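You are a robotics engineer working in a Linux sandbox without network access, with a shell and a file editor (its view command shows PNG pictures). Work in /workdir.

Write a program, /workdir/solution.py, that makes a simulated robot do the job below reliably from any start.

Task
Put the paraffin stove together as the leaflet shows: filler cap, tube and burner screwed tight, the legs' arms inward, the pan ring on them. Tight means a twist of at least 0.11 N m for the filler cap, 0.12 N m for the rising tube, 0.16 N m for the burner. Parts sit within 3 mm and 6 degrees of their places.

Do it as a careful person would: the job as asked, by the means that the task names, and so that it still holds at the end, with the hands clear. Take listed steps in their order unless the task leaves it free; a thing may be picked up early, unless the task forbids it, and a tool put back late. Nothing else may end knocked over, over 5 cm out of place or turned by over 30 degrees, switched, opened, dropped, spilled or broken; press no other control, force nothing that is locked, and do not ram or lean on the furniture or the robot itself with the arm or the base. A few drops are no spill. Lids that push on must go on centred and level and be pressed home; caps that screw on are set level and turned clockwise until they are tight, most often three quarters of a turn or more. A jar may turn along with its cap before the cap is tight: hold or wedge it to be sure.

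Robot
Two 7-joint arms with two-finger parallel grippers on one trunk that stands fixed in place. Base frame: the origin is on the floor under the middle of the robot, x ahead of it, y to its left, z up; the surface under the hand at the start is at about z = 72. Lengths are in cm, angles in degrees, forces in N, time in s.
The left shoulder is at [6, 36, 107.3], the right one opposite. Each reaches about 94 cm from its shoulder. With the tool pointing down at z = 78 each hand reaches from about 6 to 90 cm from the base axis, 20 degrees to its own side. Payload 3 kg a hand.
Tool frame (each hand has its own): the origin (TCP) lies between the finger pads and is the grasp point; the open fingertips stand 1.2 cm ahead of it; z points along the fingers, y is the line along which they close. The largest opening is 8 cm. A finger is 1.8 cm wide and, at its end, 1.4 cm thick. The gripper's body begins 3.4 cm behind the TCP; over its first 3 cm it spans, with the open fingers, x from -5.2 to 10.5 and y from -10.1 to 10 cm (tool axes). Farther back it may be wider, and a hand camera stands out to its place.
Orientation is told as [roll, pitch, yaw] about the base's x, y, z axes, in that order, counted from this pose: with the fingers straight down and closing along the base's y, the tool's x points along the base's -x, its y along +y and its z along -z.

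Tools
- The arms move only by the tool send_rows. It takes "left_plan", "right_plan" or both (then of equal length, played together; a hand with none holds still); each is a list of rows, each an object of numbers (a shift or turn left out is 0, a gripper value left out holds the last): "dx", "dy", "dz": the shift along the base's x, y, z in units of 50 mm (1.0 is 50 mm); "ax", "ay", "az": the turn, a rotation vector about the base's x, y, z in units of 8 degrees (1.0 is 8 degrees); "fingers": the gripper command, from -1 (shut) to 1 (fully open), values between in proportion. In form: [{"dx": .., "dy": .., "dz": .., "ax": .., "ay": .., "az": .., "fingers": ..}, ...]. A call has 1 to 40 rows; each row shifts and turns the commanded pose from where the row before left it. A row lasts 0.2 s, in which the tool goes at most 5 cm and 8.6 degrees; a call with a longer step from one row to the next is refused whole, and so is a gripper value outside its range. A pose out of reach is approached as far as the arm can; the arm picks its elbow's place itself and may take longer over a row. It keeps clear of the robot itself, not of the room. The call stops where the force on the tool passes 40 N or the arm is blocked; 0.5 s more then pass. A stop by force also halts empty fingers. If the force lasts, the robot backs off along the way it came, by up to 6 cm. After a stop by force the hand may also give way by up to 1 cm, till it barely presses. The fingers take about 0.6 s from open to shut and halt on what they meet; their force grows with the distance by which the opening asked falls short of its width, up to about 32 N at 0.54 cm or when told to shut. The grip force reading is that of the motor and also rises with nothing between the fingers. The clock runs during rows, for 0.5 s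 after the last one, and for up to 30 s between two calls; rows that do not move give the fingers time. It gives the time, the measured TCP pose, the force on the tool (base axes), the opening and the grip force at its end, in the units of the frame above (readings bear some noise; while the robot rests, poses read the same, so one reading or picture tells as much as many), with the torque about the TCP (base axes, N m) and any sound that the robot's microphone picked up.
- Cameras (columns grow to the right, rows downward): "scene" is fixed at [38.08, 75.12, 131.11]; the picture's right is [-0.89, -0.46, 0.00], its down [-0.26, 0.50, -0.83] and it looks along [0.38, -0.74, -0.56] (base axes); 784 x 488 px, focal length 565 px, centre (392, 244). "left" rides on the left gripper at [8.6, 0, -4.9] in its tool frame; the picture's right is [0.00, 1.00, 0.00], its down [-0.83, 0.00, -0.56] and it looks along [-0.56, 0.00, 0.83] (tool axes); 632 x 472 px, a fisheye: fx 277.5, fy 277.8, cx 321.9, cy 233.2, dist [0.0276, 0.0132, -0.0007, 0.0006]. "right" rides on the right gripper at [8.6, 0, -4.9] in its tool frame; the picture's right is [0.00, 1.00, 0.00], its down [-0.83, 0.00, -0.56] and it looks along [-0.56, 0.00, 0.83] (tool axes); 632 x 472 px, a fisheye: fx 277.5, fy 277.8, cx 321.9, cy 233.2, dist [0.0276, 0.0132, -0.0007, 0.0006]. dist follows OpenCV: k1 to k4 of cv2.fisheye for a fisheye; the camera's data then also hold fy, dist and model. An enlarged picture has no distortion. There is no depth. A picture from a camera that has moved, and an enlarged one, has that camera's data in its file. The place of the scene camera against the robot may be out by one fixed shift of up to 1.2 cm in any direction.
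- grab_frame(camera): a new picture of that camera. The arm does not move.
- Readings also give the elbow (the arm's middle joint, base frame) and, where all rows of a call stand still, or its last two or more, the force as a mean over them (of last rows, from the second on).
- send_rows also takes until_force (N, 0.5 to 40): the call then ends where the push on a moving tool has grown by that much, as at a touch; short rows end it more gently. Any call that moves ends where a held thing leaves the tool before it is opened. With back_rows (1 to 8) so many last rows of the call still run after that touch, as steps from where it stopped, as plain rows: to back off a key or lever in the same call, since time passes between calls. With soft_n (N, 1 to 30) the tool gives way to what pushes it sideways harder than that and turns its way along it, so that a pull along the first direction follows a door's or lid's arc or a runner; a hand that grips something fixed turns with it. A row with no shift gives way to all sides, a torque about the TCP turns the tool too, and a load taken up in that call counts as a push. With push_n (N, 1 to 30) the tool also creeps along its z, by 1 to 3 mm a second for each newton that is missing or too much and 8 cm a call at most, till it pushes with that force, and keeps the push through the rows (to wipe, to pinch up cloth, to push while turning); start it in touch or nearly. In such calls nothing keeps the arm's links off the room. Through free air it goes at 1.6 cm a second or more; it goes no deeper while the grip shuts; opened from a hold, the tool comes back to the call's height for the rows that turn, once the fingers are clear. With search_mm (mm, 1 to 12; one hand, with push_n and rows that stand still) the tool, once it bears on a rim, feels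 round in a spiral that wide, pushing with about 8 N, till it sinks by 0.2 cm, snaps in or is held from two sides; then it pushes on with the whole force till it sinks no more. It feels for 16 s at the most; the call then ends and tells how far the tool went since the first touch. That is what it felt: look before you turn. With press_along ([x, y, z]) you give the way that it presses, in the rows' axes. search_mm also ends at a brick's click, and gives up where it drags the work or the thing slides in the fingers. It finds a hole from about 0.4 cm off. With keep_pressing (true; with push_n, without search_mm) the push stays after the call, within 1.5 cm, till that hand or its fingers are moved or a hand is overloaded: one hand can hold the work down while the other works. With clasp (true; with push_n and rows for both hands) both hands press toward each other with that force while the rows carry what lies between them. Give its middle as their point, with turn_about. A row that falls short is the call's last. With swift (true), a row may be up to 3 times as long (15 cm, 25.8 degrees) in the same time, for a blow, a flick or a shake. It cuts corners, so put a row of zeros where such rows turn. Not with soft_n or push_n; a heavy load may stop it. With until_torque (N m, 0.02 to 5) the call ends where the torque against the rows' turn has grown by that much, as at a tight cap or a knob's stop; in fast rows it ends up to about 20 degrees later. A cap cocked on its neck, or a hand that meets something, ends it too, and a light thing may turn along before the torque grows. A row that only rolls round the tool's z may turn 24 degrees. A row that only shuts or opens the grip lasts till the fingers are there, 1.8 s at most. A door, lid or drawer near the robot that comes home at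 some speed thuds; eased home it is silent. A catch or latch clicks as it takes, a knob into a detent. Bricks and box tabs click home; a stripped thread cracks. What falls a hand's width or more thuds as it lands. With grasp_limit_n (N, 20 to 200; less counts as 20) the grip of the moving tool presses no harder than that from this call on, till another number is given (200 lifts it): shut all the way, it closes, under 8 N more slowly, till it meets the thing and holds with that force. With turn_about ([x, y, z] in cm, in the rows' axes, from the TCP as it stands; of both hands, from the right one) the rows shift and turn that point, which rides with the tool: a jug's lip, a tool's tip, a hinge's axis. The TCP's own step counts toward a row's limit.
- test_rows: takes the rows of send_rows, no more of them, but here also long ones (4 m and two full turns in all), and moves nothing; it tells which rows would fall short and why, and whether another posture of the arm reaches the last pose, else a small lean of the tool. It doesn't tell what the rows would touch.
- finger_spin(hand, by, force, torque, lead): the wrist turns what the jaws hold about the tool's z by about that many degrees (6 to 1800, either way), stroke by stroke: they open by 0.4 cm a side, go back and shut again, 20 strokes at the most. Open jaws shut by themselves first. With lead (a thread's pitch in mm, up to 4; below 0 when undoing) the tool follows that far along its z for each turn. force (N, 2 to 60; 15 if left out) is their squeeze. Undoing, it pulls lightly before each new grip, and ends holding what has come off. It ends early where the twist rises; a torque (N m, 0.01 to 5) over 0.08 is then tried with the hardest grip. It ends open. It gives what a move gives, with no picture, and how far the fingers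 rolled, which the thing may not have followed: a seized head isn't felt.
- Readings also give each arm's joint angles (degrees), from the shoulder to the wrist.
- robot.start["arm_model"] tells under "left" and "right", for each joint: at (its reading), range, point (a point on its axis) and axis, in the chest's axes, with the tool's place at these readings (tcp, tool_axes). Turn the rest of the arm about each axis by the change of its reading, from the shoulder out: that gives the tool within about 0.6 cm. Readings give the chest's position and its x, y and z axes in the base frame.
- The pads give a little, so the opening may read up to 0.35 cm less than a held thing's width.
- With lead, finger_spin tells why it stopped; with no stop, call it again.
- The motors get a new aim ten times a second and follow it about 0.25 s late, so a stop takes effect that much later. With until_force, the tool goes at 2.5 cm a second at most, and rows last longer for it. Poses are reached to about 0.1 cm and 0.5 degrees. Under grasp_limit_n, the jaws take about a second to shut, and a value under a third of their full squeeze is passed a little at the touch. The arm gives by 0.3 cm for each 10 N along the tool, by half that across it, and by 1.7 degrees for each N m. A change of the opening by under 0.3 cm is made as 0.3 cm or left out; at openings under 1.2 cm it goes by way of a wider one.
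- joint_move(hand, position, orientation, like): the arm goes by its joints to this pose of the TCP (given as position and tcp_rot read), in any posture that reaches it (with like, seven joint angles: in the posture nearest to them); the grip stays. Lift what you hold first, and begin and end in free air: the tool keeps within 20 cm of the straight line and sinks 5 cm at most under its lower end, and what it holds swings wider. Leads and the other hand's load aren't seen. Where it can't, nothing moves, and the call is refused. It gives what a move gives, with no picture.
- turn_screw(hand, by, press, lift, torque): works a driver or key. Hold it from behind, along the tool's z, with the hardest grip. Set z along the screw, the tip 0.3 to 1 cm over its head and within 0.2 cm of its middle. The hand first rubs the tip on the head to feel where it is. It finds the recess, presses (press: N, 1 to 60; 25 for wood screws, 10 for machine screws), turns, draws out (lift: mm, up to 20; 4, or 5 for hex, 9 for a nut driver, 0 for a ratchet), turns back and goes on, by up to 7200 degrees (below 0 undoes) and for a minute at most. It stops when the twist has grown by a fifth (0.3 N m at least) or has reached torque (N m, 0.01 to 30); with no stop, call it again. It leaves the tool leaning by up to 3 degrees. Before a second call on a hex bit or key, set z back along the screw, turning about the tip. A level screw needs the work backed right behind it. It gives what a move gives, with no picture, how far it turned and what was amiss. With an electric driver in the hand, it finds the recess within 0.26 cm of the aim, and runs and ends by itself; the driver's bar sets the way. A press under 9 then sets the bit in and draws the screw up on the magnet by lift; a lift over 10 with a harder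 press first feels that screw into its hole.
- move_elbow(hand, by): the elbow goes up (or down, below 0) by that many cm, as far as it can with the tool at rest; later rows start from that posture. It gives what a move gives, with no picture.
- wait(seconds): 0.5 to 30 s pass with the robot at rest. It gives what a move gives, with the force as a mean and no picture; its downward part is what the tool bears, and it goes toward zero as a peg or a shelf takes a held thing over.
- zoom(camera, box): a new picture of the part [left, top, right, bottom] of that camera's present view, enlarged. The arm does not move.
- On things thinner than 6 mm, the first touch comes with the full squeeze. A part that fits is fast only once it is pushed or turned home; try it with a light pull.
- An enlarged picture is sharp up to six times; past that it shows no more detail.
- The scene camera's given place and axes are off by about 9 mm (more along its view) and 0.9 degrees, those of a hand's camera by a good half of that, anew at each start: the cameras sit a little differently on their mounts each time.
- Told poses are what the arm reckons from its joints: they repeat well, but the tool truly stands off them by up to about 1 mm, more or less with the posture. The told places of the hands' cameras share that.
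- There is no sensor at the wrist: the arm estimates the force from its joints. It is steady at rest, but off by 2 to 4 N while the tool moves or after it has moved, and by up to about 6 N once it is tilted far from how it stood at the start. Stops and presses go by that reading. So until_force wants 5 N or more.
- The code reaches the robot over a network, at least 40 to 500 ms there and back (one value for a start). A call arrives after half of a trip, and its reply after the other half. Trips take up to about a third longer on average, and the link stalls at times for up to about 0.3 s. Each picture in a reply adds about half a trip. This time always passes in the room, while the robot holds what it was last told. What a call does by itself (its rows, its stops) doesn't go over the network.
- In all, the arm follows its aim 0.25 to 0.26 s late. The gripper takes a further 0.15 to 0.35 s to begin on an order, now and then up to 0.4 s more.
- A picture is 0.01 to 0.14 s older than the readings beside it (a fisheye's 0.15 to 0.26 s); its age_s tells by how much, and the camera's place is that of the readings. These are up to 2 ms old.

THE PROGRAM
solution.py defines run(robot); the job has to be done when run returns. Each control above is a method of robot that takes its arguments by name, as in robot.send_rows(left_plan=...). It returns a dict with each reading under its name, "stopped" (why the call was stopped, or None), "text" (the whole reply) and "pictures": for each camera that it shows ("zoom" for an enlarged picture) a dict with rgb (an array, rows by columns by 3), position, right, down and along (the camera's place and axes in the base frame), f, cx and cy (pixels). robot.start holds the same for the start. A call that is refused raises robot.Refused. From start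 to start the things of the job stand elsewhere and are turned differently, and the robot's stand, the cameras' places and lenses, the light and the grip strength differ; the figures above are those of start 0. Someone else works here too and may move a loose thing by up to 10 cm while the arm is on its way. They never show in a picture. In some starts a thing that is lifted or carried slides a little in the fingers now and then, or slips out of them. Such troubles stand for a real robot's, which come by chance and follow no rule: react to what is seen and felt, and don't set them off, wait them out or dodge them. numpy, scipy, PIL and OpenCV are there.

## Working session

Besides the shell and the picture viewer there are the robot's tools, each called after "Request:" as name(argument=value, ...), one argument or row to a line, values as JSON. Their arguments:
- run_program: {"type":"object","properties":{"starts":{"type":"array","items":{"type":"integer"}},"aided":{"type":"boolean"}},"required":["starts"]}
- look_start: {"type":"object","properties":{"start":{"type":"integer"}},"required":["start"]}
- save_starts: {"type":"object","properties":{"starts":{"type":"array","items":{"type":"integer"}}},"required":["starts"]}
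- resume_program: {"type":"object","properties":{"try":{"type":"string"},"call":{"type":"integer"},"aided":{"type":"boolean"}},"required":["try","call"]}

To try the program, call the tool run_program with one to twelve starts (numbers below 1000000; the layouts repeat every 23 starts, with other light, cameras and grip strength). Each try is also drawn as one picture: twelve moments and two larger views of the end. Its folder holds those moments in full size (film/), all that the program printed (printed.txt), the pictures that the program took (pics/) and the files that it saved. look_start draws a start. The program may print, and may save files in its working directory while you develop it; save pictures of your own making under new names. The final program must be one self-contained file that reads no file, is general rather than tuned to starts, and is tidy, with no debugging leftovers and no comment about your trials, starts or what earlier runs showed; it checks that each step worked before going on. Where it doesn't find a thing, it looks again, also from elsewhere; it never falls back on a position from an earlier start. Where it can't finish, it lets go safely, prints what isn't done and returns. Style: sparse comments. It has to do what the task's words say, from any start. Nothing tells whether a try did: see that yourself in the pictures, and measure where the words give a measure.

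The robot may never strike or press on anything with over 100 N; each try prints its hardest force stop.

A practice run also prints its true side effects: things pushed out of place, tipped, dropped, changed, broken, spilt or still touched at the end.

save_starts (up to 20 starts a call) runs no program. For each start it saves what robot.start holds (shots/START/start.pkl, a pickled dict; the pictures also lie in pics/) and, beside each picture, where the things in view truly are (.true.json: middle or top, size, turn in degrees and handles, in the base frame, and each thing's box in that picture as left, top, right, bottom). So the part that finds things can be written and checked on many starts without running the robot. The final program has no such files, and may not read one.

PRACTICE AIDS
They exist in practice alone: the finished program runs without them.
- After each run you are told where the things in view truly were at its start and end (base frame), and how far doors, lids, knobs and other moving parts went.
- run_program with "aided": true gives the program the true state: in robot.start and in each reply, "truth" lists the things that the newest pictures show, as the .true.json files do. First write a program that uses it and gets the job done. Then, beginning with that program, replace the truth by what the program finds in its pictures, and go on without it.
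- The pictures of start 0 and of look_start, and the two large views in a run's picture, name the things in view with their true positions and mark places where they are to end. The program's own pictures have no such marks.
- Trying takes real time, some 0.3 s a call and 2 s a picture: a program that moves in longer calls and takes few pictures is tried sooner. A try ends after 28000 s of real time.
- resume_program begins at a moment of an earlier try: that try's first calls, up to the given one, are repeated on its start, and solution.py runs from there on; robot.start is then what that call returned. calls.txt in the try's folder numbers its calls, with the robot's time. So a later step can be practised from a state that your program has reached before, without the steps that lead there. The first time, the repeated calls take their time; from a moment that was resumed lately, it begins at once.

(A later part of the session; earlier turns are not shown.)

View /tmp/m.png

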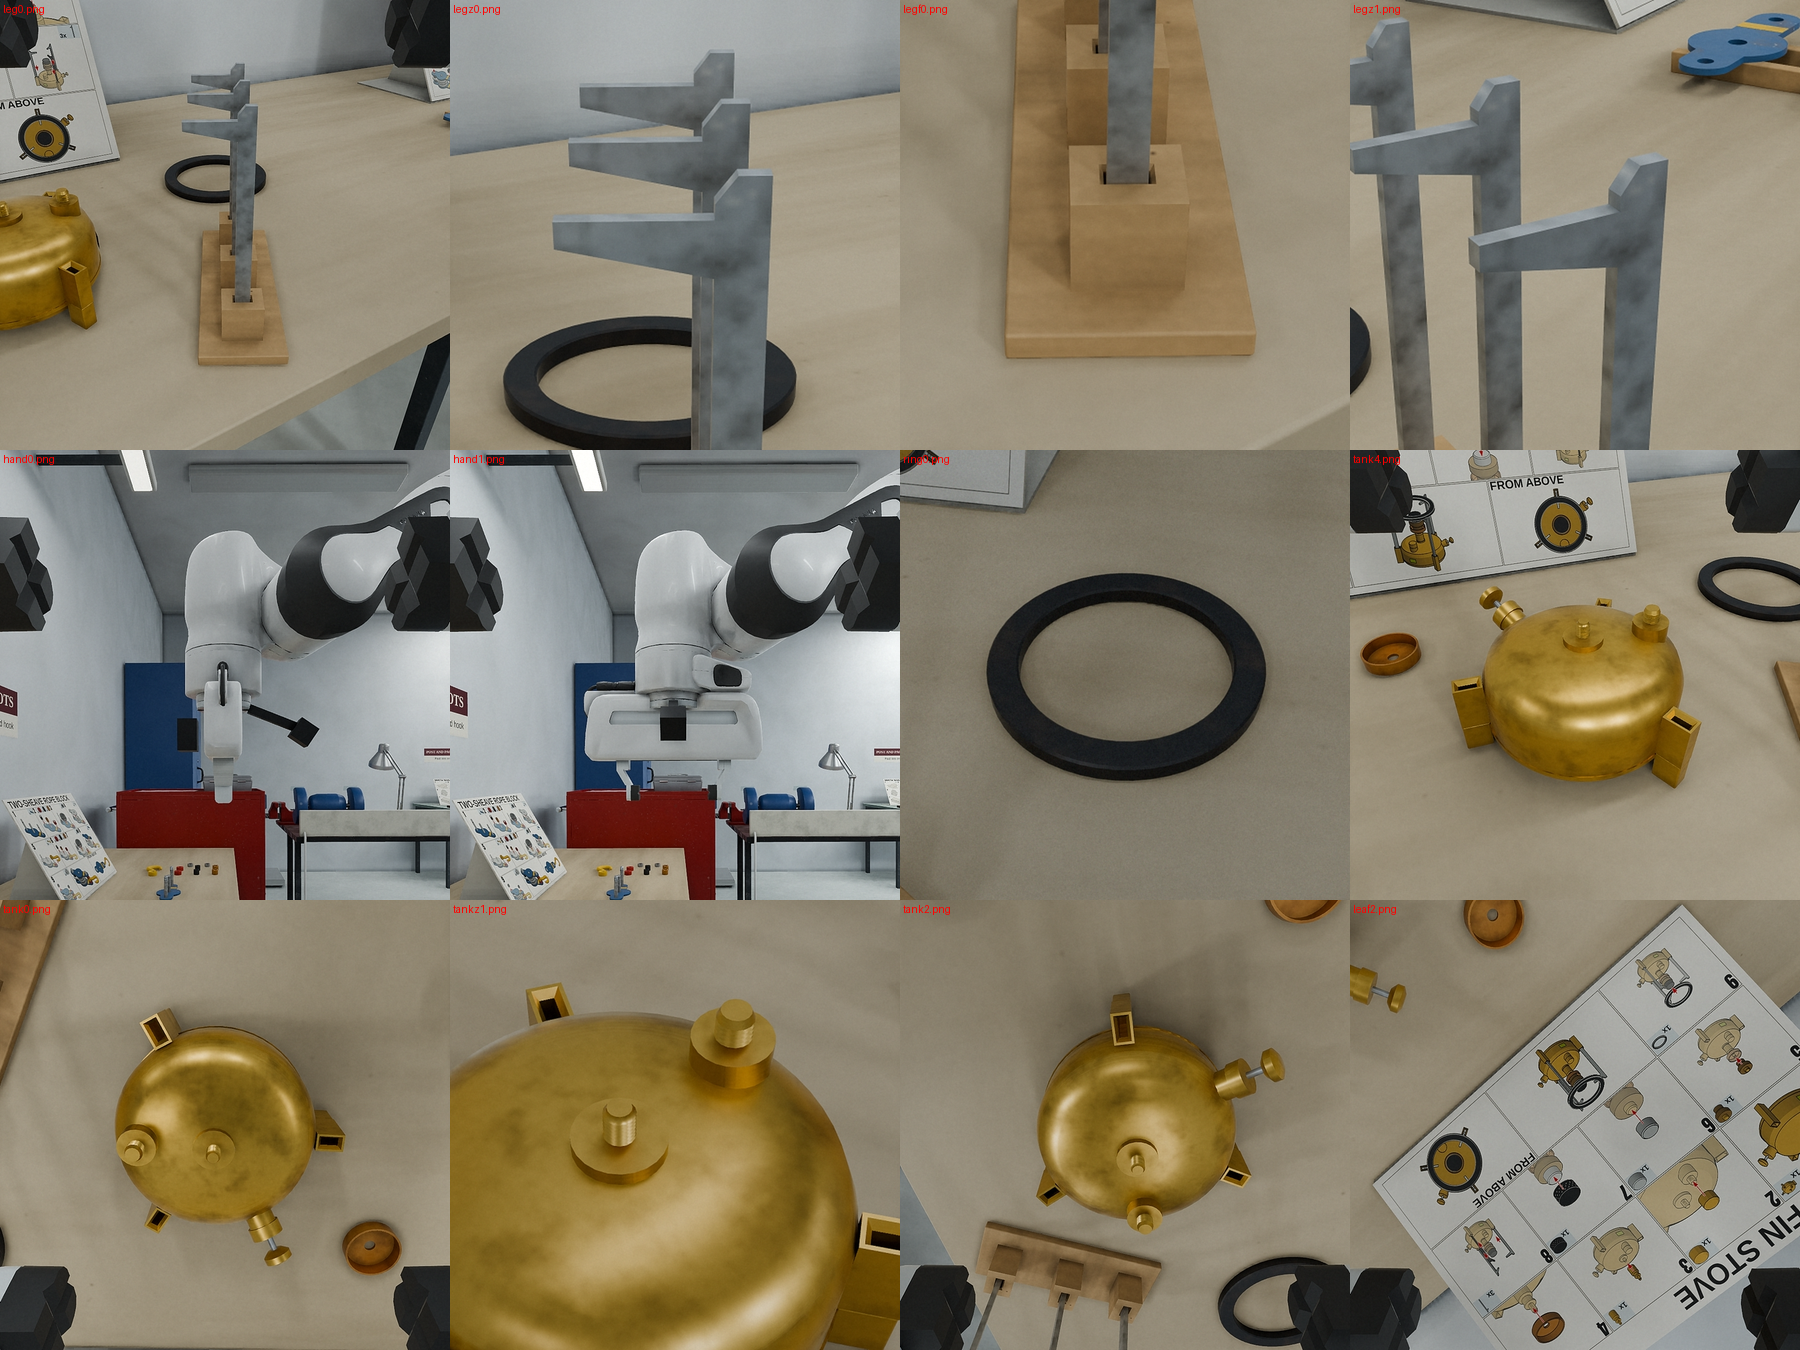

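```bash
cd /workdir/dev; cat > ba.py <<'EOF'
import numpy as np, pickle, cv2, glob, json
from scipy.spatial.transform import Rotation as Rot
from scipy.optimize import least_squares
R0=np.diag([-1.,1,-1])
def rpy(r,p,y): return Rot.from_euler('xyz',[r,p,y],degrees=True).as_matrix()@R0
np.set_printoptions(precision=4,suppress=True,linewidth=150)
for s in range(6):
    d=pickle.load(open(f'../shots/{s}/start.pkl','rb'))
    for h in('left','right'):
        R=rpy(*d[h+'_tcp_rot']); p=d['pictures'][h]
        print(s,h,(p['position']-d[h+'_position'])@R, p['along']@R, p['right']@R)
D='../runs/005_start0/'
V=[]
for k in range(8):
    d=pickle.load(open(D+f'leaf{k}.pkl','rb')); d['img']=cv2.imread(D+f'leaf{k}.png'); V.append(d)
    R=rpy(*d['state']['left_tcp_rot']); print((d['position']-d['state']['left_position'])@R, d['along']@R, d['f'],d['cx'],d['cy'])
sift=cv2.SIFT_create(contrastThreshold=0.02, enable_precise_upscale=True)
F=[sift.detectAndCompute(cv2.cvtColor(v['img'],cv2.COLOR_BGR2GRAY),None) for v in V]
pairs=[]
bf=cv2.BFMatcher()
for i in range(8):
    for j in range(i+1,8):
        m=[a for a,b in bf.knnMatch(F[i][1],F[j][1],k=2) if a.distance<0.7*b.distance]
        A=np.array([F[i][0][a.queryIdx].pt for a in m]); B=np.array([F[j][0][a.trainIdx].pt for a in m])
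        H,ok=cv2.findHomography(A,B,cv2.RANSAC,1.0); ok=ok.ravel()>0
        pairs.append((i,j,A[ok],B[ok]))
print([len(p[2]) for p in pairs])
def cams(x,per=None):
    out=[]
    for k,v in enumerate(V):
        M=np.array([v['right'],v['down'],v['along']]).T
        U,_,W=np.linalg.svd(M); M=U@W
        p=v['position']+M@x[:3]; M=M@Rot.from_rotvec(x[3:6]).as_matrix()
        out.append((p,M,v['f']*(1+x[9]),v['cx']-x[10],v['cy']-x[10]))
    return out
def res(x,fit):
    x=x.copy()
    if not fit: x[9]=0
    x[10]=0.5
    C=cams(x); n=np.array([1,x[6],x[7]]); c=x[8]; r=[]
    for i,j,A,B in pairs:
        p,M,f,cx,cy=C[i]; d=np.c_[(A[:,0]-cx)/f,(A[:,1]-cy)/f,np.ones(len(A))]@M.T
        t=(c-p@n)/(d@n); P=p+d*t[:,None]
        p,M,f,cx,cy=C[j]; q=(P-p)@M
        r.append((np.c_[cx+f*q[:,0]/q[:,2],cy+f*q[:,1]/q[:,2]]-B).ravel())
    return np.concatenate(r)
for fit in(0,1):
    x0=np.zeros(11); x0[7]=-.4; x0[8]=104-.4*82
    s=least_squares(res,x0,args=(fit,),loss='soft_l1',x_scale='jac')
    print(s.x[:3],np.degrees(s.x[3:6]),s.x[6:],np.std(s.fun))
EOF
python3 ba.py
```

```text
0 left [ 8.59  0.07 -4.92] [-0.5621 -0.0003  0.8271] [0.0006 1.     0.0008]
0 right [ 8.59 -0.07 -4.91] [-0.5621 -0.0004  0.8271] [0.0004 1.     0.0007]
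1 left [ 8.6387  0.0384 -4.9049] [-0.5617 -0.0003  0.8272] [-0.0003  1.      0.0001]
1 right [ 8.56 -0.03 -4.9 ] [-0.5615 -0.0003  0.8274] [-0.0006  1.      0.0001]
2 left [ 8.6686 -0.08   -4.9049] [-0.5615 -0.0007  0.8275] [0.0006 1.     0.0012]
2 right [ 8.54  0.05 -4.9 ] [-0.5606 -0.0003  0.828 ] [0.0008 1.     0.0009]
3 left [ 8.6799  0.0417 -4.9301] [-0.5609  0.0003  0.8279] [ 0.0004  1.     -0.0002]
3 right [ 8.57 -0.04 -4.92] [-0.5616  0.0004  0.8274] [ 0.0005  1.     -0.0001]
4 left [ 8.57  0.05 -4.93] [-0.5616 -0.0005  0.8274] [0.0002 1.     0.0008]
4 right [ 8.66 -0.04 -4.91] [-0.5625 -0.0002  0.8268] [0.0005 1.     0.0005]
5 left [ 8.55 -0.02 -4.96] [-0.5619  0.0004  0.8272] [ 0.      1.     -0.0004]
5 right [ 8.61  0.   -4.89] [-0.5621  0.0009  0.8271] [ 0.0003  1.     -0.0009]
[ 8.5962  0.0673 -4.9308] [-0.5621 -0.0001  0.8271] 570.6 312.9 315.0
[ 8.6503  0.0541 -4.9353] [-0.5628 -0.0006  0.8266] 570.2 317.2 318.7
[ 8.6395  0.0651 -4.913 ] [-0.5617 -0.0008  0.8273] 569.7 314.9 314.7
[ 8.6056  0.0462 -4.9494] [-0.5627 -0.0009  0.8266] 570.6 317.2 314.8
[ 8.5846  0.0588 -4.93  ] [-0.5621 -0.0015  0.827 ] 496.0 320.2 89.8
[ 8.5965  0.0657 -4.9323] [-0.563  -0.0002  0.8264] 558.9 296.2 306.5
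[ 8.6845  0.0656 -4.9116] [-0.5627 -0.0001  0.8266] 519.9 316.9 144.1
[ 8.5931  0.0663 -4.9386] [-0.5622  0.0005  0.827 ] 539.5 316.8 198.1
[172, 221, 204, 187, 234, 150, 210, 203, 206, 140, 189, 219, 147, 265, 169, 220, 191, 190, 143, 223, 172, 166, 169, 149, 203, 166, 174, 155]
[-0.1939 -0.0918 -0.0294] [ 0.7404 -0.0033  0.1339] [-0.0156 -0.5781 58.3892  0.      0.    ] 0.2879561550538009
[-0.1986 -0.0864 -0.0765] [0.7469 0.0032 0.1334] [-0.0154 -0.5777 58.4282  0.0014  0.    ] 0.28743377477702586
```

```bash
cd /workdir/dev; cat > /tmp/f.py <<'EOF'
import cv2, numpy as np
ims=[]
for n in ['fz8_1','fz2.5_0']:
    im=cv2.imread(f'../runs/004_start0/{n}.png')
    x0,y0=(130,120) if n=='fz8_1' else (330,140)
    c=im[y0:y0+290,x0:x0+290]; c=(255*(c/255.)**0.6).astype(np.uint8)
    c=cv2.resize(c,None,fx=3,fy=3,interpolation=cv2.INTER_CUBIC)
    for t in range(0,290,20):
        cv2.putText(c,str(x0+t),(t*3,12),0,.4,(0,0,255)); cv2.putText(c,str(y0+t),(0,t*3+5),0,.4,(0,0,255))
        for u in range(0,290,20): cv2.circle(c,(t*3+1,u*3+1),1,(0,0,255),-1)
    ims.append(c)
cv2.imwrite('/tmp/m.png',np.hstack(ims))
EOF
python3 /tmp/f.py
```

```text
(no output)
```

View /tmp/m.png

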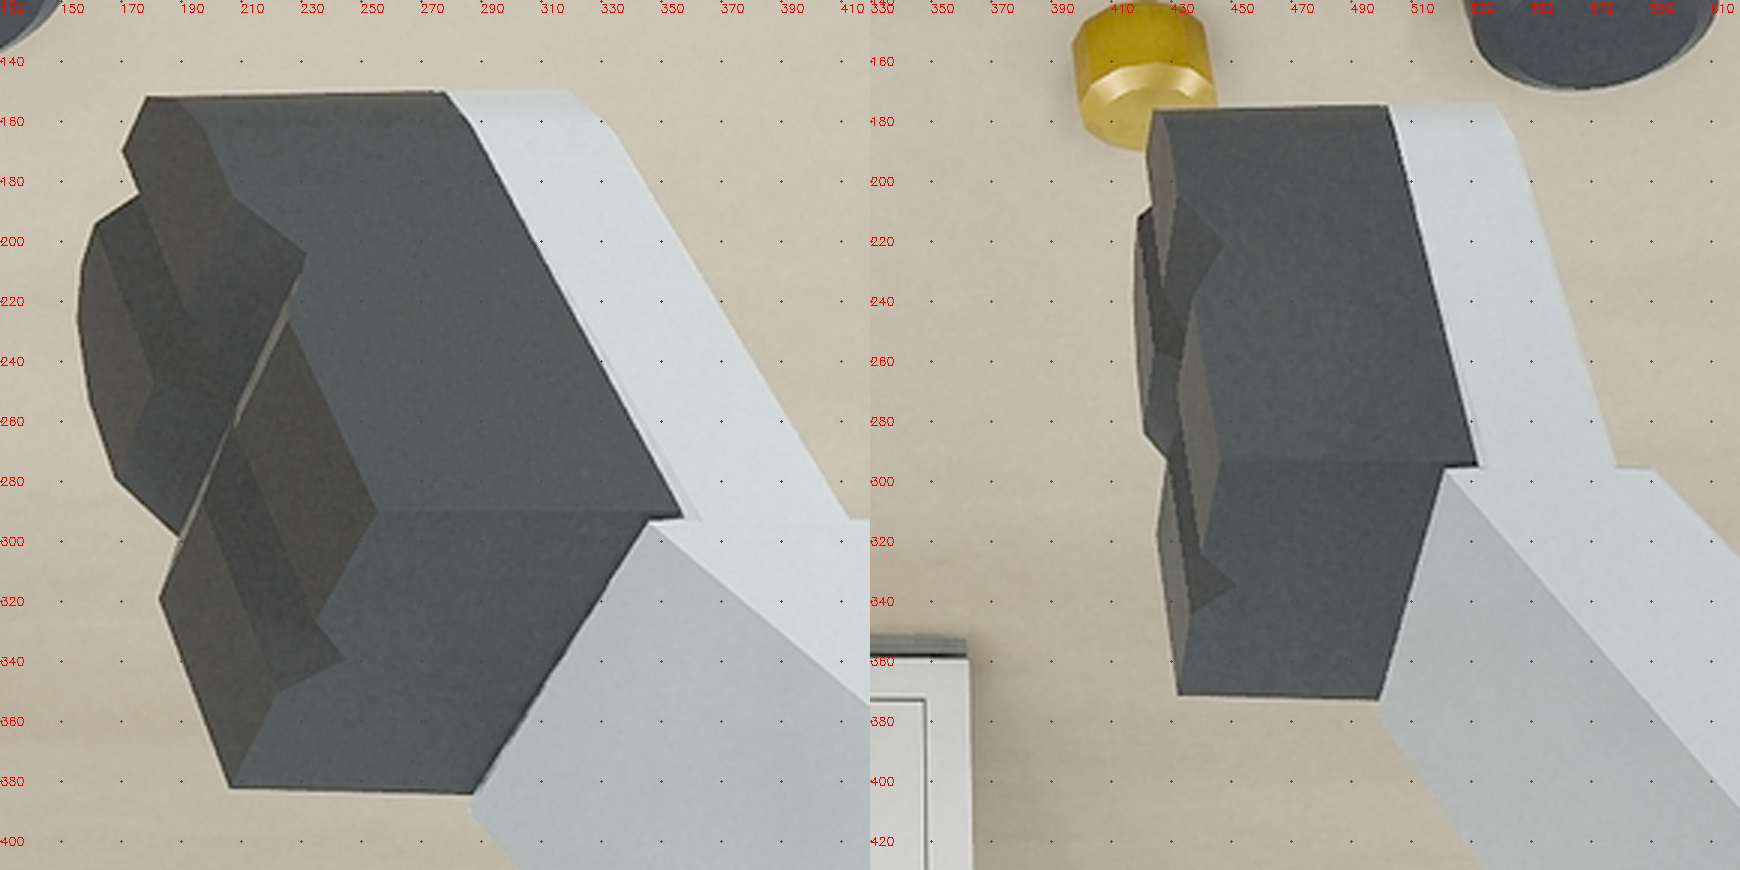

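```bash
cd /workdir/dev; cat > tri.py <<'EOF'
import numpy as np, pickle
from scipy.spatial.transform import Rotation as Rot
np.set_printoptions(precision=3,suppress=True)
M0=np.array([[0,1,0],[-.8271,0,-.5621],[-.5621,0,.8271]]).T
p=np.array([8.6,0.06,-4.92])+M0@[-.194,-.092,-.03]; M=M0@Rot.from_rotvec([.74,0,.134],degrees=True).as_matrix()
print(p)
pts=dict(A=[(178.5,152),(424,157)],B=[(278,150),(502,155)],B2=[(286,160),(504.5,165)],C=[(357,292),(532,294.5)],D=[(346,293),(521,295.5)],E=[(287,384.3),(499,373)],F=[(206,382),(432.5,371)],G=[(255,290),(447,293.5)],V1=[(232,204),(447.5,200)],V2=[(245,339),(451,335)],W=[(412,292),(578,295.5)],W2=[(334,163),(546,166)])
for k,uvs in pts.items():
    A=np.zeros((3,3)); b=np.zeros(3)
    for n,o,uv in zip(['fz8_1','fz2.5_0'],[8.01,2.49],uvs):
        d=pickle.load(open(f'../runs/004_start0/{n}.pkl','rb'))
        r=M@[(uv[0]+.5-d['cx'])/d['f'],(uv[1]+.5-d['cy'])/d['f'],1]; r/=np.linalg.norm(r)
        Q=np.eye(3)-np.outer(r,r); A+=Q; b+=Q@(p-[0,o/2,0])
    print(k,np.linalg.solve(A,b))
print(d['f'],d['cx'],d['cy'])
EOF
python3 tri.py
```

```text
[ 8.693 -0.134 -4.893]
A [0.667 0.041 1.278]
B [0.896 1.009 1.127]
B2 [0.942 0.998 0.952]
C [ 0.864  0.981 -0.548]
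D [ 0.909  0.846 -0.583]
E [-0.837  0.849 -0.572]
F [-0.903  0.051 -0.517]
G [ 0.841  0.058 -0.518]
V1 [0.966 0.194 0.425]
V2 [ 0.031  0.179 -0.554]
W [ 0.883  1.475 -0.565]
W2 [0.884 1.536 0.968]
726.2 315.8 -82.4
```

```bash
cd /workdir/dev; cat > p0_head.py <<'EOF'
"""Assembles the paraffin stove in the order of its leaflet. Lengths in cm, angles in degrees."""
import itertools

import cv2
import numpy as np
from scipy import ndimage
from scipy.spatial import cKDTree
from scipy.spatial.transform import Rotation

EX, EY, EZ = np.eye(3)
DOWN = np.diag([-1.0, 1.0, -1.0])
TABLE = 72.0


def rot(vector):
    return Rotation.from_rotvec(np.asarray(vector, float), degrees=True).as_matrix()


def rotvec(R):
    return Rotation.from_matrix(R[..., :3, :3]).as_rotvec(degrees=True)


def pose(p=(0, 0, 0), R=np.eye(3)):
    T = np.eye(4)
    T[:3, :3], T[:3, 3] = R, p
    return T


def flat(x, y, z, yaw=0.0):
    return pose((x, y, z), rot(EZ * yaw))


def apply(T, P):
    return np.asarray(P, float) @ T[:3, :3].T + T[:3, 3]


def shifted(T, d):
    return pose(T[:3, 3] + d, T[:3, :3])


def nudged(T, twist):
    return pose(T[:3, 3] + twist[:3], rot(twist[3:]) @ T[:3, :3])


inv, norm = np.linalg.inv, np.linalg.norm


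def unit(v):
    return v / np.maximum(norm(v, axis=-1, keepdims=True), 1e-12)


def heading(v):
    return np.degrees(np.arctan2(v[1], v[0]))


def angle(a, b):
    return np.degrees(np.arccos(np.clip(unit(a) @ unit(b), -1, 1)))


def wrap(a, period=360.0):
    return (a + period / 2) % period - period / 2


EOF
cat > p1_vision.py <<'EOF'
# ---------------------------------------------------------------- pictures and edge fitting

class View:
    """A picture with its camera's pose T (columns: right, down, along)."""

    def __init__(self, picture, T):
        self.picture, self.T = picture, T
        self.eye = T[:3, 3]
        self.rgb = picture["rgb"]
        self.f = np.array([picture["f"], picture.get("fy", picture["f"])])
        self.centre = np.array([picture["cx"], picture["cy"]]) - 0.5
        self.dist = picture["dist"] if picture.get("model") == "fisheye" else None
        self.smooth = cv2.GaussianBlur(self.rgb.astype(np.float32), (0, 0), 0.7)

    def project(self, P):
        q = (P - self.eye) @ self.T[:3, :3]
        if self.dist is None:
            return self.centre + self.f * q[..., :2] / np.maximum(q[..., 2:], 0.1)
        r = np.maximum(norm(q[..., :2], axis=-1, keepdims=True), 1e-9)
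        t = np.arctan2(r, q[..., 2:])
        k1, k2, k3, k4 = self.dist
        t2 = t * t
        return self.centre + self.f * q[..., :2] / r * t * (1 + t2 * (k1 + t2 * (k2 + t2 * (k3 + t2 * k4))))

    def inside(self, uv, margin=3):
        h, w = self.rgb.shape[:2]
        ok = (uv[..., 0] > margin) & (uv[..., 0] < w - 1 - margin) & (uv[..., 1] > margin) & (uv[..., 1] < h - 1 - margin)
        if self.dist is not None:
            ok &= norm(uv - self.centre, axis=-1) < 305
        return ok

    def sample(self, uv):
        uv = uv.astype(np.float32)
        return cv2.remap(self.smooth, uv[..., 0], uv[..., 1], cv2.INTER_LINEAR, borderMode=cv2.BORDER_REPLICATE)

    def scale(self, P):
        """Pixels per cm at P."""
        return self.f[0] / norm(P - self.eye)


class Mesh:
    """Solids as (vertices, faces); its creases and outline are the edges that a picture shows."""

    def __init__(self, *solids, wires=()):
        vertices, triangles, edges = [], [], []
        for V, faces in solids:
            base, sides = len(vertices), {}
            vertices += list(V)
            for face in faces:
                Q = V[list(face)]
                n = unit(np.cross(Q, np.roll(Q, -1, 0)).sum(0))
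                triangles += [(base + face[0], base + a, base + b) for a, b in zip(face[1:], face[2:])]
                for a, b in zip(face, face[1:] + face[:1]):
                    sides.setdefault((min(a, b), max(a, b)), []).append(n)
            edges += [(base + a, base + b, n[0], n[-1]) for (a, b), n in sides.items()]
        for a, b in wires:
            edges.append((len(vertices), len(vertices) + 1, np.zeros(3), np.zeros(3)))
            vertices += [a, b]
        self.V = np.array(vertices, float)
        self.triangles = np.array(triangles, int).reshape(-1, 3)
        self.a, self.b, self.n0, self.n1 = (np.array(column) for column in zip(*edges))
        self.wire = ~self.n0.any(1)
        self.crease = (self.n0 * self.n1).sum(1) < np.cos(np.radians(33))

    def faces_at(self, T):
        return apply(T, self.V)[self.triangles]

    def edge_points(self, T, view, blockers=(), gap=7.0):
        """Evenly spaced visible edge points, as vertex pairs and the fractions between them."""
        eye = apply(inv(T), view.eye)
        sight = eye - self.V[self.a]
        front0, front1 = (self.n0 * sight).sum(1) > 0, (self.n1 * sight).sum(1) > 0
        shown = np.flatnonzero((front0 != front1) | (self.crease & front0) | self.wire)
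        V = apply(T, self.V)
        uv = view.project(V)
        length = np.minimum(norm(uv[self.a[shown]] - uv[self.b[shown]], axis=1), 900)
        ends = np.cumsum(length)
        at = np.arange(gap / 2, ends[-1], gap)
        k = np.searchsorted(ends, at)
        s = 1 - (ends[k] - at) / length[k]
        a, b, outline = self.a[shown[k]], self.b[shown[k]], (front0 != front1)[shown[k]] | self.wire[shown[k]]
        P = V[a] + s[:, None] * (V[b] - V[a])
        ok = view.inside(view.project(P)) & ((P - view.eye) @ view.T[:3, 2] > 1)
        ok[ok] = ~hidden(P[ok], view.eye, np.concatenate([V[self.triangles], *blockers]))
        return a[ok], b[ok], s[ok], outline[ok]


def hidden(P, eye, triangles):
    A = triangles - eye
    normal = np.cross(A[:, 1] - A[:, 0], A[:, 2] - A[:, 0])
    front = (normal * A[:, 0]).sum(1) < -1e-9
    A, normal, D = A[front], normal[front], P - eye
    hit = np.ones((len(P), len(A)), bool)
    for i in range(3):
        hit &= D @ np.cross(A[:, i], A[:, (i + 1) % 3]).T <= 1e-9
    rows, cols = np.nonzero(hit)
    t = (normal[cols] * A[cols, 0]).sum(1) / np.minimum((normal[cols] * D[rows]).sum(1), -1e-12)
    out = np.zeros(len(P), bool)
    out[rows[(1 - t) * norm(D[rows], axis=1) > 0.04]] = True
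    return out


def lathe(profile, sides=48, T=np.eye(4)):
    """Solid of revolution from (radius, height) pairs, counter-clockwise in that plane."""
    phi = (np.arange(sides) + 0.5) * 2 * np.pi / sides
    V, rings = [], []
    for r, z in profile:
        rings.append([len(V) + (i if r else 0) for i in range(sides)])
        V += [(r * np.cos(p), r * np.sin(p), z) for p in (phi if r else phi[:1])]
    if profile[0] == profile[-1]:
        rings[-1] = rings[0]
    faces = [list(dict.fromkeys([lo[i - 1], lo[i], hi[i], hi[i - 1]]))
             for lo, hi in zip(rings, rings[1:]) for i in range(sides)]
    return apply(T, V), faces


def stack(rectangles, T=np.eye(4)):
    """Solid through rectangles (half x, half y, height), closed at both ends."""
    V = [(sx * x, sy * y, z) for x, y, z in rectangles for sx, sy in ((1, 1), (-1, 1), (-1, -1), (1, -1))]
    top = len(V) - 4
    faces = [[k + (i + 3) % 4, k + i, k + 4 + i, k + 4 + (i + 3) % 4] for k in range(0, top, 4) for i in range(4)]
    return apply(T, V), faces + [[3, 2, 1, 0], [top, top + 1, top + 2, top + 3]]


def box(low, high):
    low, high = np.array(low, float), np.array(high, float)
    x, y, z = (high - low) / 2
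    return stack([(x, y, -z), (x, y, z)], pose((low + high) / 2))


def sheet(outline, half):
    """Flat part from its (x, z) outline, counter-clockwise, all of it in sight of its first corner."""
    n = len(outline)
    V = np.array([(x, y, z) for y in (-half, half) for x, z in outline])
    faces = [[i, (i - 1) % n, n + (i - 1) % n, n + i] for i in range(n)]
    return V, faces + [list(range(n)), [n] + list(range(2 * n - 1, n, -1))]


class Probe:
    """Edge strength of a picture along the normals of a mesh's edge points."""

    def __init__(self, mesh, T, view, reach, blockers=()):
        self.view, self.reach = view, reach
        gap = np.clip(0.1 * view.scale(T[:3, 3]), 3.0, 7.0)
        self.a, self.b, self.s, self.outline = mesh.edge_points(T, view, blockers, gap)
        V = apply(T, mesh.V)
        self.P = self.points(V)
        self.uv = view.project(self.P)
        along = unit(view.project(self.P + 0.02 * unit(V[self.b] - V[self.a])) - self.uv)
        self.normal = along[:, ::-1] * (1, -1)
        self.steps = np.arange(-reach, reach + 1.0)
        self.slope = np.zeros((len(self.P), len(self.steps)))
        if len(self.P):
            line = self.uv[:, None] + self.normal[:, None] * np.arange(-reach - 1, reach + 2.0)[:, None]
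            colour = sum(view.sample(line + k * along[:, None]) for k in (-2.4, -1.2, 0, 1.2, 2.4)) / 5
            self.slope = norm(colour[:, 2:] - colour[:, :-2], axis=2) / 2

    def points(self, V):
        return V[self.a] + self.s[:, None] * (V[self.b] - V[self.a])

    def offsets(self, P):
        return ((self.view.project(P) - self.uv) * self.normal).sum(-1)

    def jacobian(self, origin):
        arm = self.P - origin
        moves = [np.broadcast_to(e, arm.shape) for e in np.eye(3)] + [np.cross(e, arm) * np.pi / 180 for e in np.eye(3)]
        return np.stack([self.offsets(self.P + 0.01 * m) / 0.01 for m in moves], 1)

    def peaks(self):
        """Strength (0 to 1) and exact place of each local maximum."""
        g = self.slope
        left, right = np.roll(g, 1, 1), np.roll(g, -1, 1)
        top = (g >= left) & (g > right)
        top[:, [0, -1]] = False
        place = self.steps + np.where(top, 0.5 * (right - left) / np.maximum(2 * g - left - right, 1e-6), 0)
        return top * g * g / (g * g + 9.0), place


def fit(mesh, T, views, spread, blockers=(), search=0.0):
    """Moves a mesh onto the edges in the views. spread is the doubt in x, y, z and the three turns;
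    search (cm) first tries shifts that wide. Returns the pose and the share of edges that match."""
    spread = np.maximum(np.array(spread, float), 1e-4)
    scale = max(view.scale(T[:3, 3]) for view in views)

    def probes(reach):
        found = [Probe(mesh, T, view, reach, blockers) for view in views]
        J = np.concatenate([p.jacobian(T[:3, 3]) for p in found])
        strength, place = (np.concatenate(c) for c in zip(*(p.peaks() for p in found)))
        return J, strength, place

    if search:
        reach = int(search * scale * 1.3) + 6
        J, strength, _ = probes(reach)
        if len(J) < 12:
            return T, 0.0
        step = max(search / 14, 1.5 / scale)
        field = ndimage.gaussian_filter1d(strength, max(1.0, 0.6 * step * scale), axis=1)
        weak = np.linalg.eigh((J[:, :3] * spread[:3]).T @ (J[:, :3] * spread[:3]))[1]
        axes = [unit(spread[:3] * weak[:, i]) for i in (2, 1, 0)]
        ticks = np.arange(-search, search + 1e-6, step)
        depths = np.linspace(-search, search, 7) if spread[:3].min() > 0.1 else [0.0]
        shifts = np.array(list(itertools.product(ticks, ticks, depths))) @ np.array(axes)
        index = np.clip(np.rint(shifts @ J[:, :3].T).astype(int) + reach, 0, 2 * reach)
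        T = shifted(T, shifts[field[np.arange(len(J)), index].sum(1).argmax()])
    moved = np.zeros(6)
    for widths in ((7, 5, 4), (4, 3, 2.2), (2.2, 1.5, 1.2), (1.2, 1.0, 1.0)):
        J, strength, place = probes(int(2.5 * widths[0]) + 3)
        if len(J) < 12:
            return T, 0.0
        delta, rows = np.zeros(6), np.arange(len(J))
        for width in np.repeat(widths, 2):
            miss = place - (J @ delta)[:, None]
            pull = strength * np.exp(-0.5 * (miss / width) ** 2)
            best = pull.argmax(1)
            w = pull[rows, best] / (2.0 * width) ** 2
            delta = np.linalg.solve((J.T * w) @ J + np.diag(spread ** -2),
                                    (J.T * w) @ place[rows, best] - moved * spread ** -2)
        T, moved = nudged(T, delta), moved + delta
    return T, float((strength * np.exp(-0.5 * (miss / 1.5) ** 2)).max(1).mean())


EOF
cat > devtools.py <<'EOF'
import pickle, sys, os, glob, json
exec(open('/workdir/dev/p0_head.py').read()); exec(open('/workdir/dev/p1_vision.py').read())
np.set_printoptions(precision=3,suppress=True,linewidth=170)
M0=np.array([[0,1,0],[-.8271,0,-.5621],[-.5621,0,.8271]]).T
U,_,W=np.linalg.svd(M0); M0=U@W
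MOUNT0=pose([8.693,-0.134,-4.893],M0@rot([.74,0,.134]))
def tool_of(d,h): 
    s=d['state']; return pose(s[h+'_position'],Rotation.from_euler('xyz',s[h+'_tcp_rot'],degrees=True).as_matrix()@DOWN)
def load(name,mount=MOUNT0,in_tool=False):
    d=pickle.load(open(name+'.pkl','rb')); d['rgb']=cv2.imread(name+'.png')[...,::-1].copy()
    v=View(d, mount if in_tool else tool_of(d,d['hand'])@mount); v.opening=d['state'][d['hand']+'_opening']; v.tool=tool_of(d,d['hand']); return v
def overlay(view,items,blockers=(),gamma=1.0,k=1):
    im=(255*(view.rgb[...,::-1]/255.)**gamma).astype(np.uint8).copy()
    if k!=1: im=cv2.resize(im,None,fx=k,fy=k,interpolation=cv2.INTER_CUBIC)
    for mesh,T in items:
        p=Probe(mesh,T,view,3,blockers)
        if not len(p.P): continue
        st,pl=p.peaks(); q=(st*np.exp(-.5*(pl/1.5)**2)).max(1)
        for uv,s in zip(p.uv,q):
            cv2.circle(im,tuple(np.rint(((uv+.5)*k-.5)*16).astype(int)),14,(0,255,0) if s>.4 else (0,0,255),-1,cv2.LINE_AA,4)
    return im
def sheetimg(ims,cols,w,out='/tmp/m.png'):
    ims=[cv2.resize(i,(w,int(i.shape[0]*w/i.shape[1])),interpolation=cv2.INTER_AREA) for i in ims]; h=max(i.shape[0] for i in ims)
    W=np.zeros((h*((len(ims)+cols-1)//cols),w*cols,3),np.uint8)
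    for n,i in enumerate(ims): W[n//cols*h:n//cols*h+i.shape[0],n%cols*w:n%cols*w+w]=i
    cv2.imwrite(out,W)
def fit_dims(build,x,sig,views,widths=(8,6,4,3,2,1.5,1.2,1,1)):
    """build(x,k)->(mesh,T) for view k"""
    x=np.array(x,float); x0=x.copy(); sig=np.array(sig,float)
    for width in widths:
        J=[];S=[];PL=[]
        for k,v in enumerate(views):
            m,T=build(x,k); p=Probe(m,T,v,int(2.5*width)+3)
            cols=[]
            for i in range(len(x)):
                if sig[i]<1e-4: cols.append(np.zeros(len(p.P))); continue
                xx=x.copy(); xx[i]+=1e-3; m2,T2=build(xx,k); cols.append(p.offsets(p.points(apply(T2,m2.V)))/1e-3)
            J.append(np.stack(cols,1)); s,pl=p.peaks(); S.append(s); PL.append(pl)
        J,S,PL=map(np.concatenate,(J,S,PL)); d=np.zeros(len(x)); r=np.arange(len(J)); sg=np.maximum(sig,1e-5)
        for it in range(4):
            miss=PL-(J@d)[:,None]; pull=S*np.exp(-.5*(miss/width)**2); b=pull.argmax(1); w=pull[r,b]/width**2
            H=(J.T*w)@J+np.diag(sg**-2); d=np.linalg.solve(H,(J.T*w)@PL[r,b]-(x-x0)*sg**-2)
        x+=d
    return x,(S*np.exp(-.5*(miss/1.5)**2)).max(1).mean(),np.sqrt(np.diag(np.linalg.inv(H)))
EOF
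cat > dims_f.py <<'EOF'
from devtools import *
D='../runs/004_start0/'
views=[load(D+n,in_tool=True) for n in ['fz8_1','fz8_-1','fz5_1','fz5_-1','fz2.5_0']]
def pads(x,o):
    tx,tz,sx,sy0,sy1,by0,by1,bz=x[:8]; w=[]
    for s in(1,-1):
        Y=lambda y:s*(o/2+y)
        w+=[((tx,Y(.15),tz),(tx,Y(.85),tz)),((sx,Y(sy0),.85),(sx,Y(sy1),-.45)),((.75,Y(by0),bz),(-.75,Y(by1),bz)),((-sx,Y(.12),bz),(-sx,Y(.75),bz))]
    return Mesh(wires=w)
def build(x,k): return pads(x,views[k].opening), nudged(np.eye(4),x[8:14])
x,sc,sd=fit_dims(build,[.8,1.2,.88,1.0,.98,.85,.85,-.56,0,0,0,0,0,0],[.2,.2,.1,.1,.1,.1,.1,.1,0.3,.3,0,1,0,1],views)
print(x,sc,sd)
sheetimg([overlay(v,[build(x,k)],gamma=.7) for k,v in enumerate(views[:3])],3,560)
EOF
python3 dims_f.py
```

```text
[ 0.712  1.083  0.836  0.954  0.953  0.811  0.812 -0.584  0.049  0.028  0.    -0.059  0.     0.109] 0.9651428944455651 [0.16  0.12  0.007 0.004 0.004 0.005 0.005 0.006 0.007 0.001 0.    0.027 0.    0.045]
```

View /tmp/m.png

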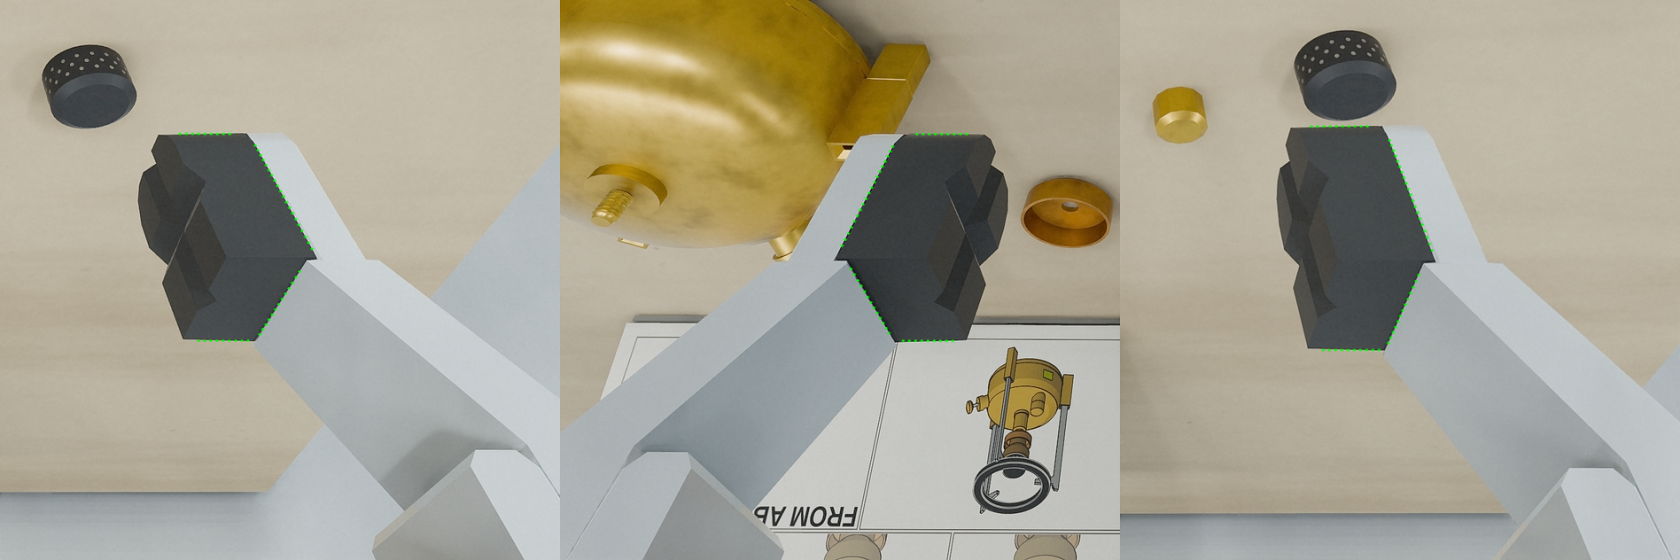

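```bash
cd /workdir/dev; sed -i 's/MOUNT0=pose(\[8.693,-0.134,-4.893\],M0@rot(\[.74,0,.134\]))/MOUNT0=nudged(np.eye(4),np.array([-.02,-.028,0,.059,0,-.109]))@pose([8.693,-0.134,-4.893],M0@rot([.74,0,.134]))/' devtools.py
cat > dims_p.py <<'EOF'
from devtools import *
D='../runs/004_start0/'
ims=[]
def go(name,prof,d0,sides,T0,yaws=(0,),free=(.3,.3,0,0,0,0),sg=None):
    views=[load(D+name+str(k)) for k in(0,1)]; n=len(d0); best=None
    for yaw in yaws:
        T1=T0@flat(0,0,0,yaw)
        def build(x,k):
            T=nudged(T1,x[n:n+6])@flat(0,0,0,x[n+6]); return Mesh(lathe(prof(*x[:n]),sides)), shifted(T,x[n+7:n+10]*(k-.5))
        r=fit_dims(build,list(d0)+[0]*10,list(sg or [.1]*n)+list(free)+[10 if sides<40 else 0,.04,.04,.04],views)
        if best is None or r[1]>best[0][1]: best=(r,[build(r[0],k) for k in(0,1)])
    (x,sc,sd),B=best
    print(name,round(sc,3),x[:n],'pose',B[0][1][:3,3],x[n+3:],'\n   sd',sd[:n])
    ims.extend(overlay(v,[b],gamma=.7)[70:560,70:560] for v,b in zip(views,B))
go('filler',lambda r,h,r2,h2:[(0,0),(r,0),(r,h),(r2,h2),(0,h2)],[1.1,1.25,.8,1.4],12,flat(82.2,34.8,72,178),(0,10,20))
go('inner',lambda r,h,r2,h2:[(0,0),(r,0),(r,h),(r2,h2),(0,h2)],[1.25,1.15,1.1,1.3],48,flat(64.7,32.2,72))
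go('outer',lambda r,h,r2,h2:[(0,0),(r,0),(r,h),(r2,h2),(0,h2)],[1.8,1.5,1.4,1.8],48,flat(79.5,41.2,72))
go('cup',lambda r,h,r2,h2,r3:[(r3,0),(r,0),(r,h),(r2,h),(r2,h2),(r3,h2),(r3,0)],[2.1,1.2,1.95,.2,.42],48,flat(89.1,18.4,72))
go('burner',lambda r0,h0,h1,r,h2,rp,h3,rq,h4:[(0,0),(r0,0),(r0,h0),(r,h1),(r,h2),(rp,h2),(rp,h3),(rq,h4),(0,h4)],[1.25,1.6,2.0,2.1,3.2,.8,3.85,.65,4],48,flat(69.8,25.1,72),sg=[.1,0]+[.1]*7)
Tt=flat(68.6,41.3,73.06,-38)@pose((0,0,0),rot([0,90,0]))@pose((0,0,-2.35))
go('tube',lambda rh,rc,r,h1,r2,h2,h3,r3,h4,h5,rs,h6,rt,h7:[(0,1),(rh,1),(rh,.08),(rc,0),(r,0),(r,h1),(r2,h2),(r2,h3),(r3,h4),(r3,h5),(rs,h5),(rs,h6),(rt,h7),(0,h7)],[.42,.5,1.1,2.25,.75,2.45,3.15,.9,3.3,3.45,.38,4.5,.27,4.7],12,Tt,(0,15),free=(.3,.3,.05,0,0,3))
sheetimg(ims,4,440)
EOF
python3 dims_p.py
```

```text
filler 0.913 [1.1   1.195 0.799 1.398] pose [82.134 34.819 72.022] [ 0.     0.     0.    -4.487  0.011  0.033 -0.044] 
   sd [0.001 0.004 0.002 0.004]
inner 0.892 [1.248 1.149 1.098 1.303] pose [64.625 32.186 71.997] [0.    0.    0.    0.    0.025 0.01  0.006] 
   sd [0.001 0.003 0.001 0.004]
outer 0.954 [1.8   1.547 1.4   1.8  ] pose [79.53  41.136 72.002] [ 0.     0.     0.     0.    -0.034  0.046 -0.004] 
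   sd [0.001 0.003 0.1   0.1  ]
cup 0.633 [2.043 1.224 2.042 0.224 0.529] pose [89.03  18.432 71.975] [ 0.     0.     0.     0.     0.001 -0.004  0.051] 
   sd [0.001 0.003 0.001 0.004 0.003]
burner 0.93 [1.298 1.6   2.092 2.098 3.196 0.796 3.842 0.646 3.997] pose [69.804 25.1   71.996] [0.    0.    0.    0.    0.022 0.006 0.007] 
   sd [0.004 0.    0.006 0.001 0.005 0.001 0.006 0.002 0.005]
tube 0.86 [0.434 0.518 1.104 2.207 0.751 2.408 3.212 0.901 3.411 3.411 0.385 4.495 0.294 4.716] pose [66.739 42.783 73.085] [ 0.     0.     0.197 -0.29  -0.001  0.007 -0.015] 
   sd [0.005 0.004 0.003 0.006 0.003 0.007 0.009 0.004 0.01  0.01  0.004 0.027 0.008 0.014]
```

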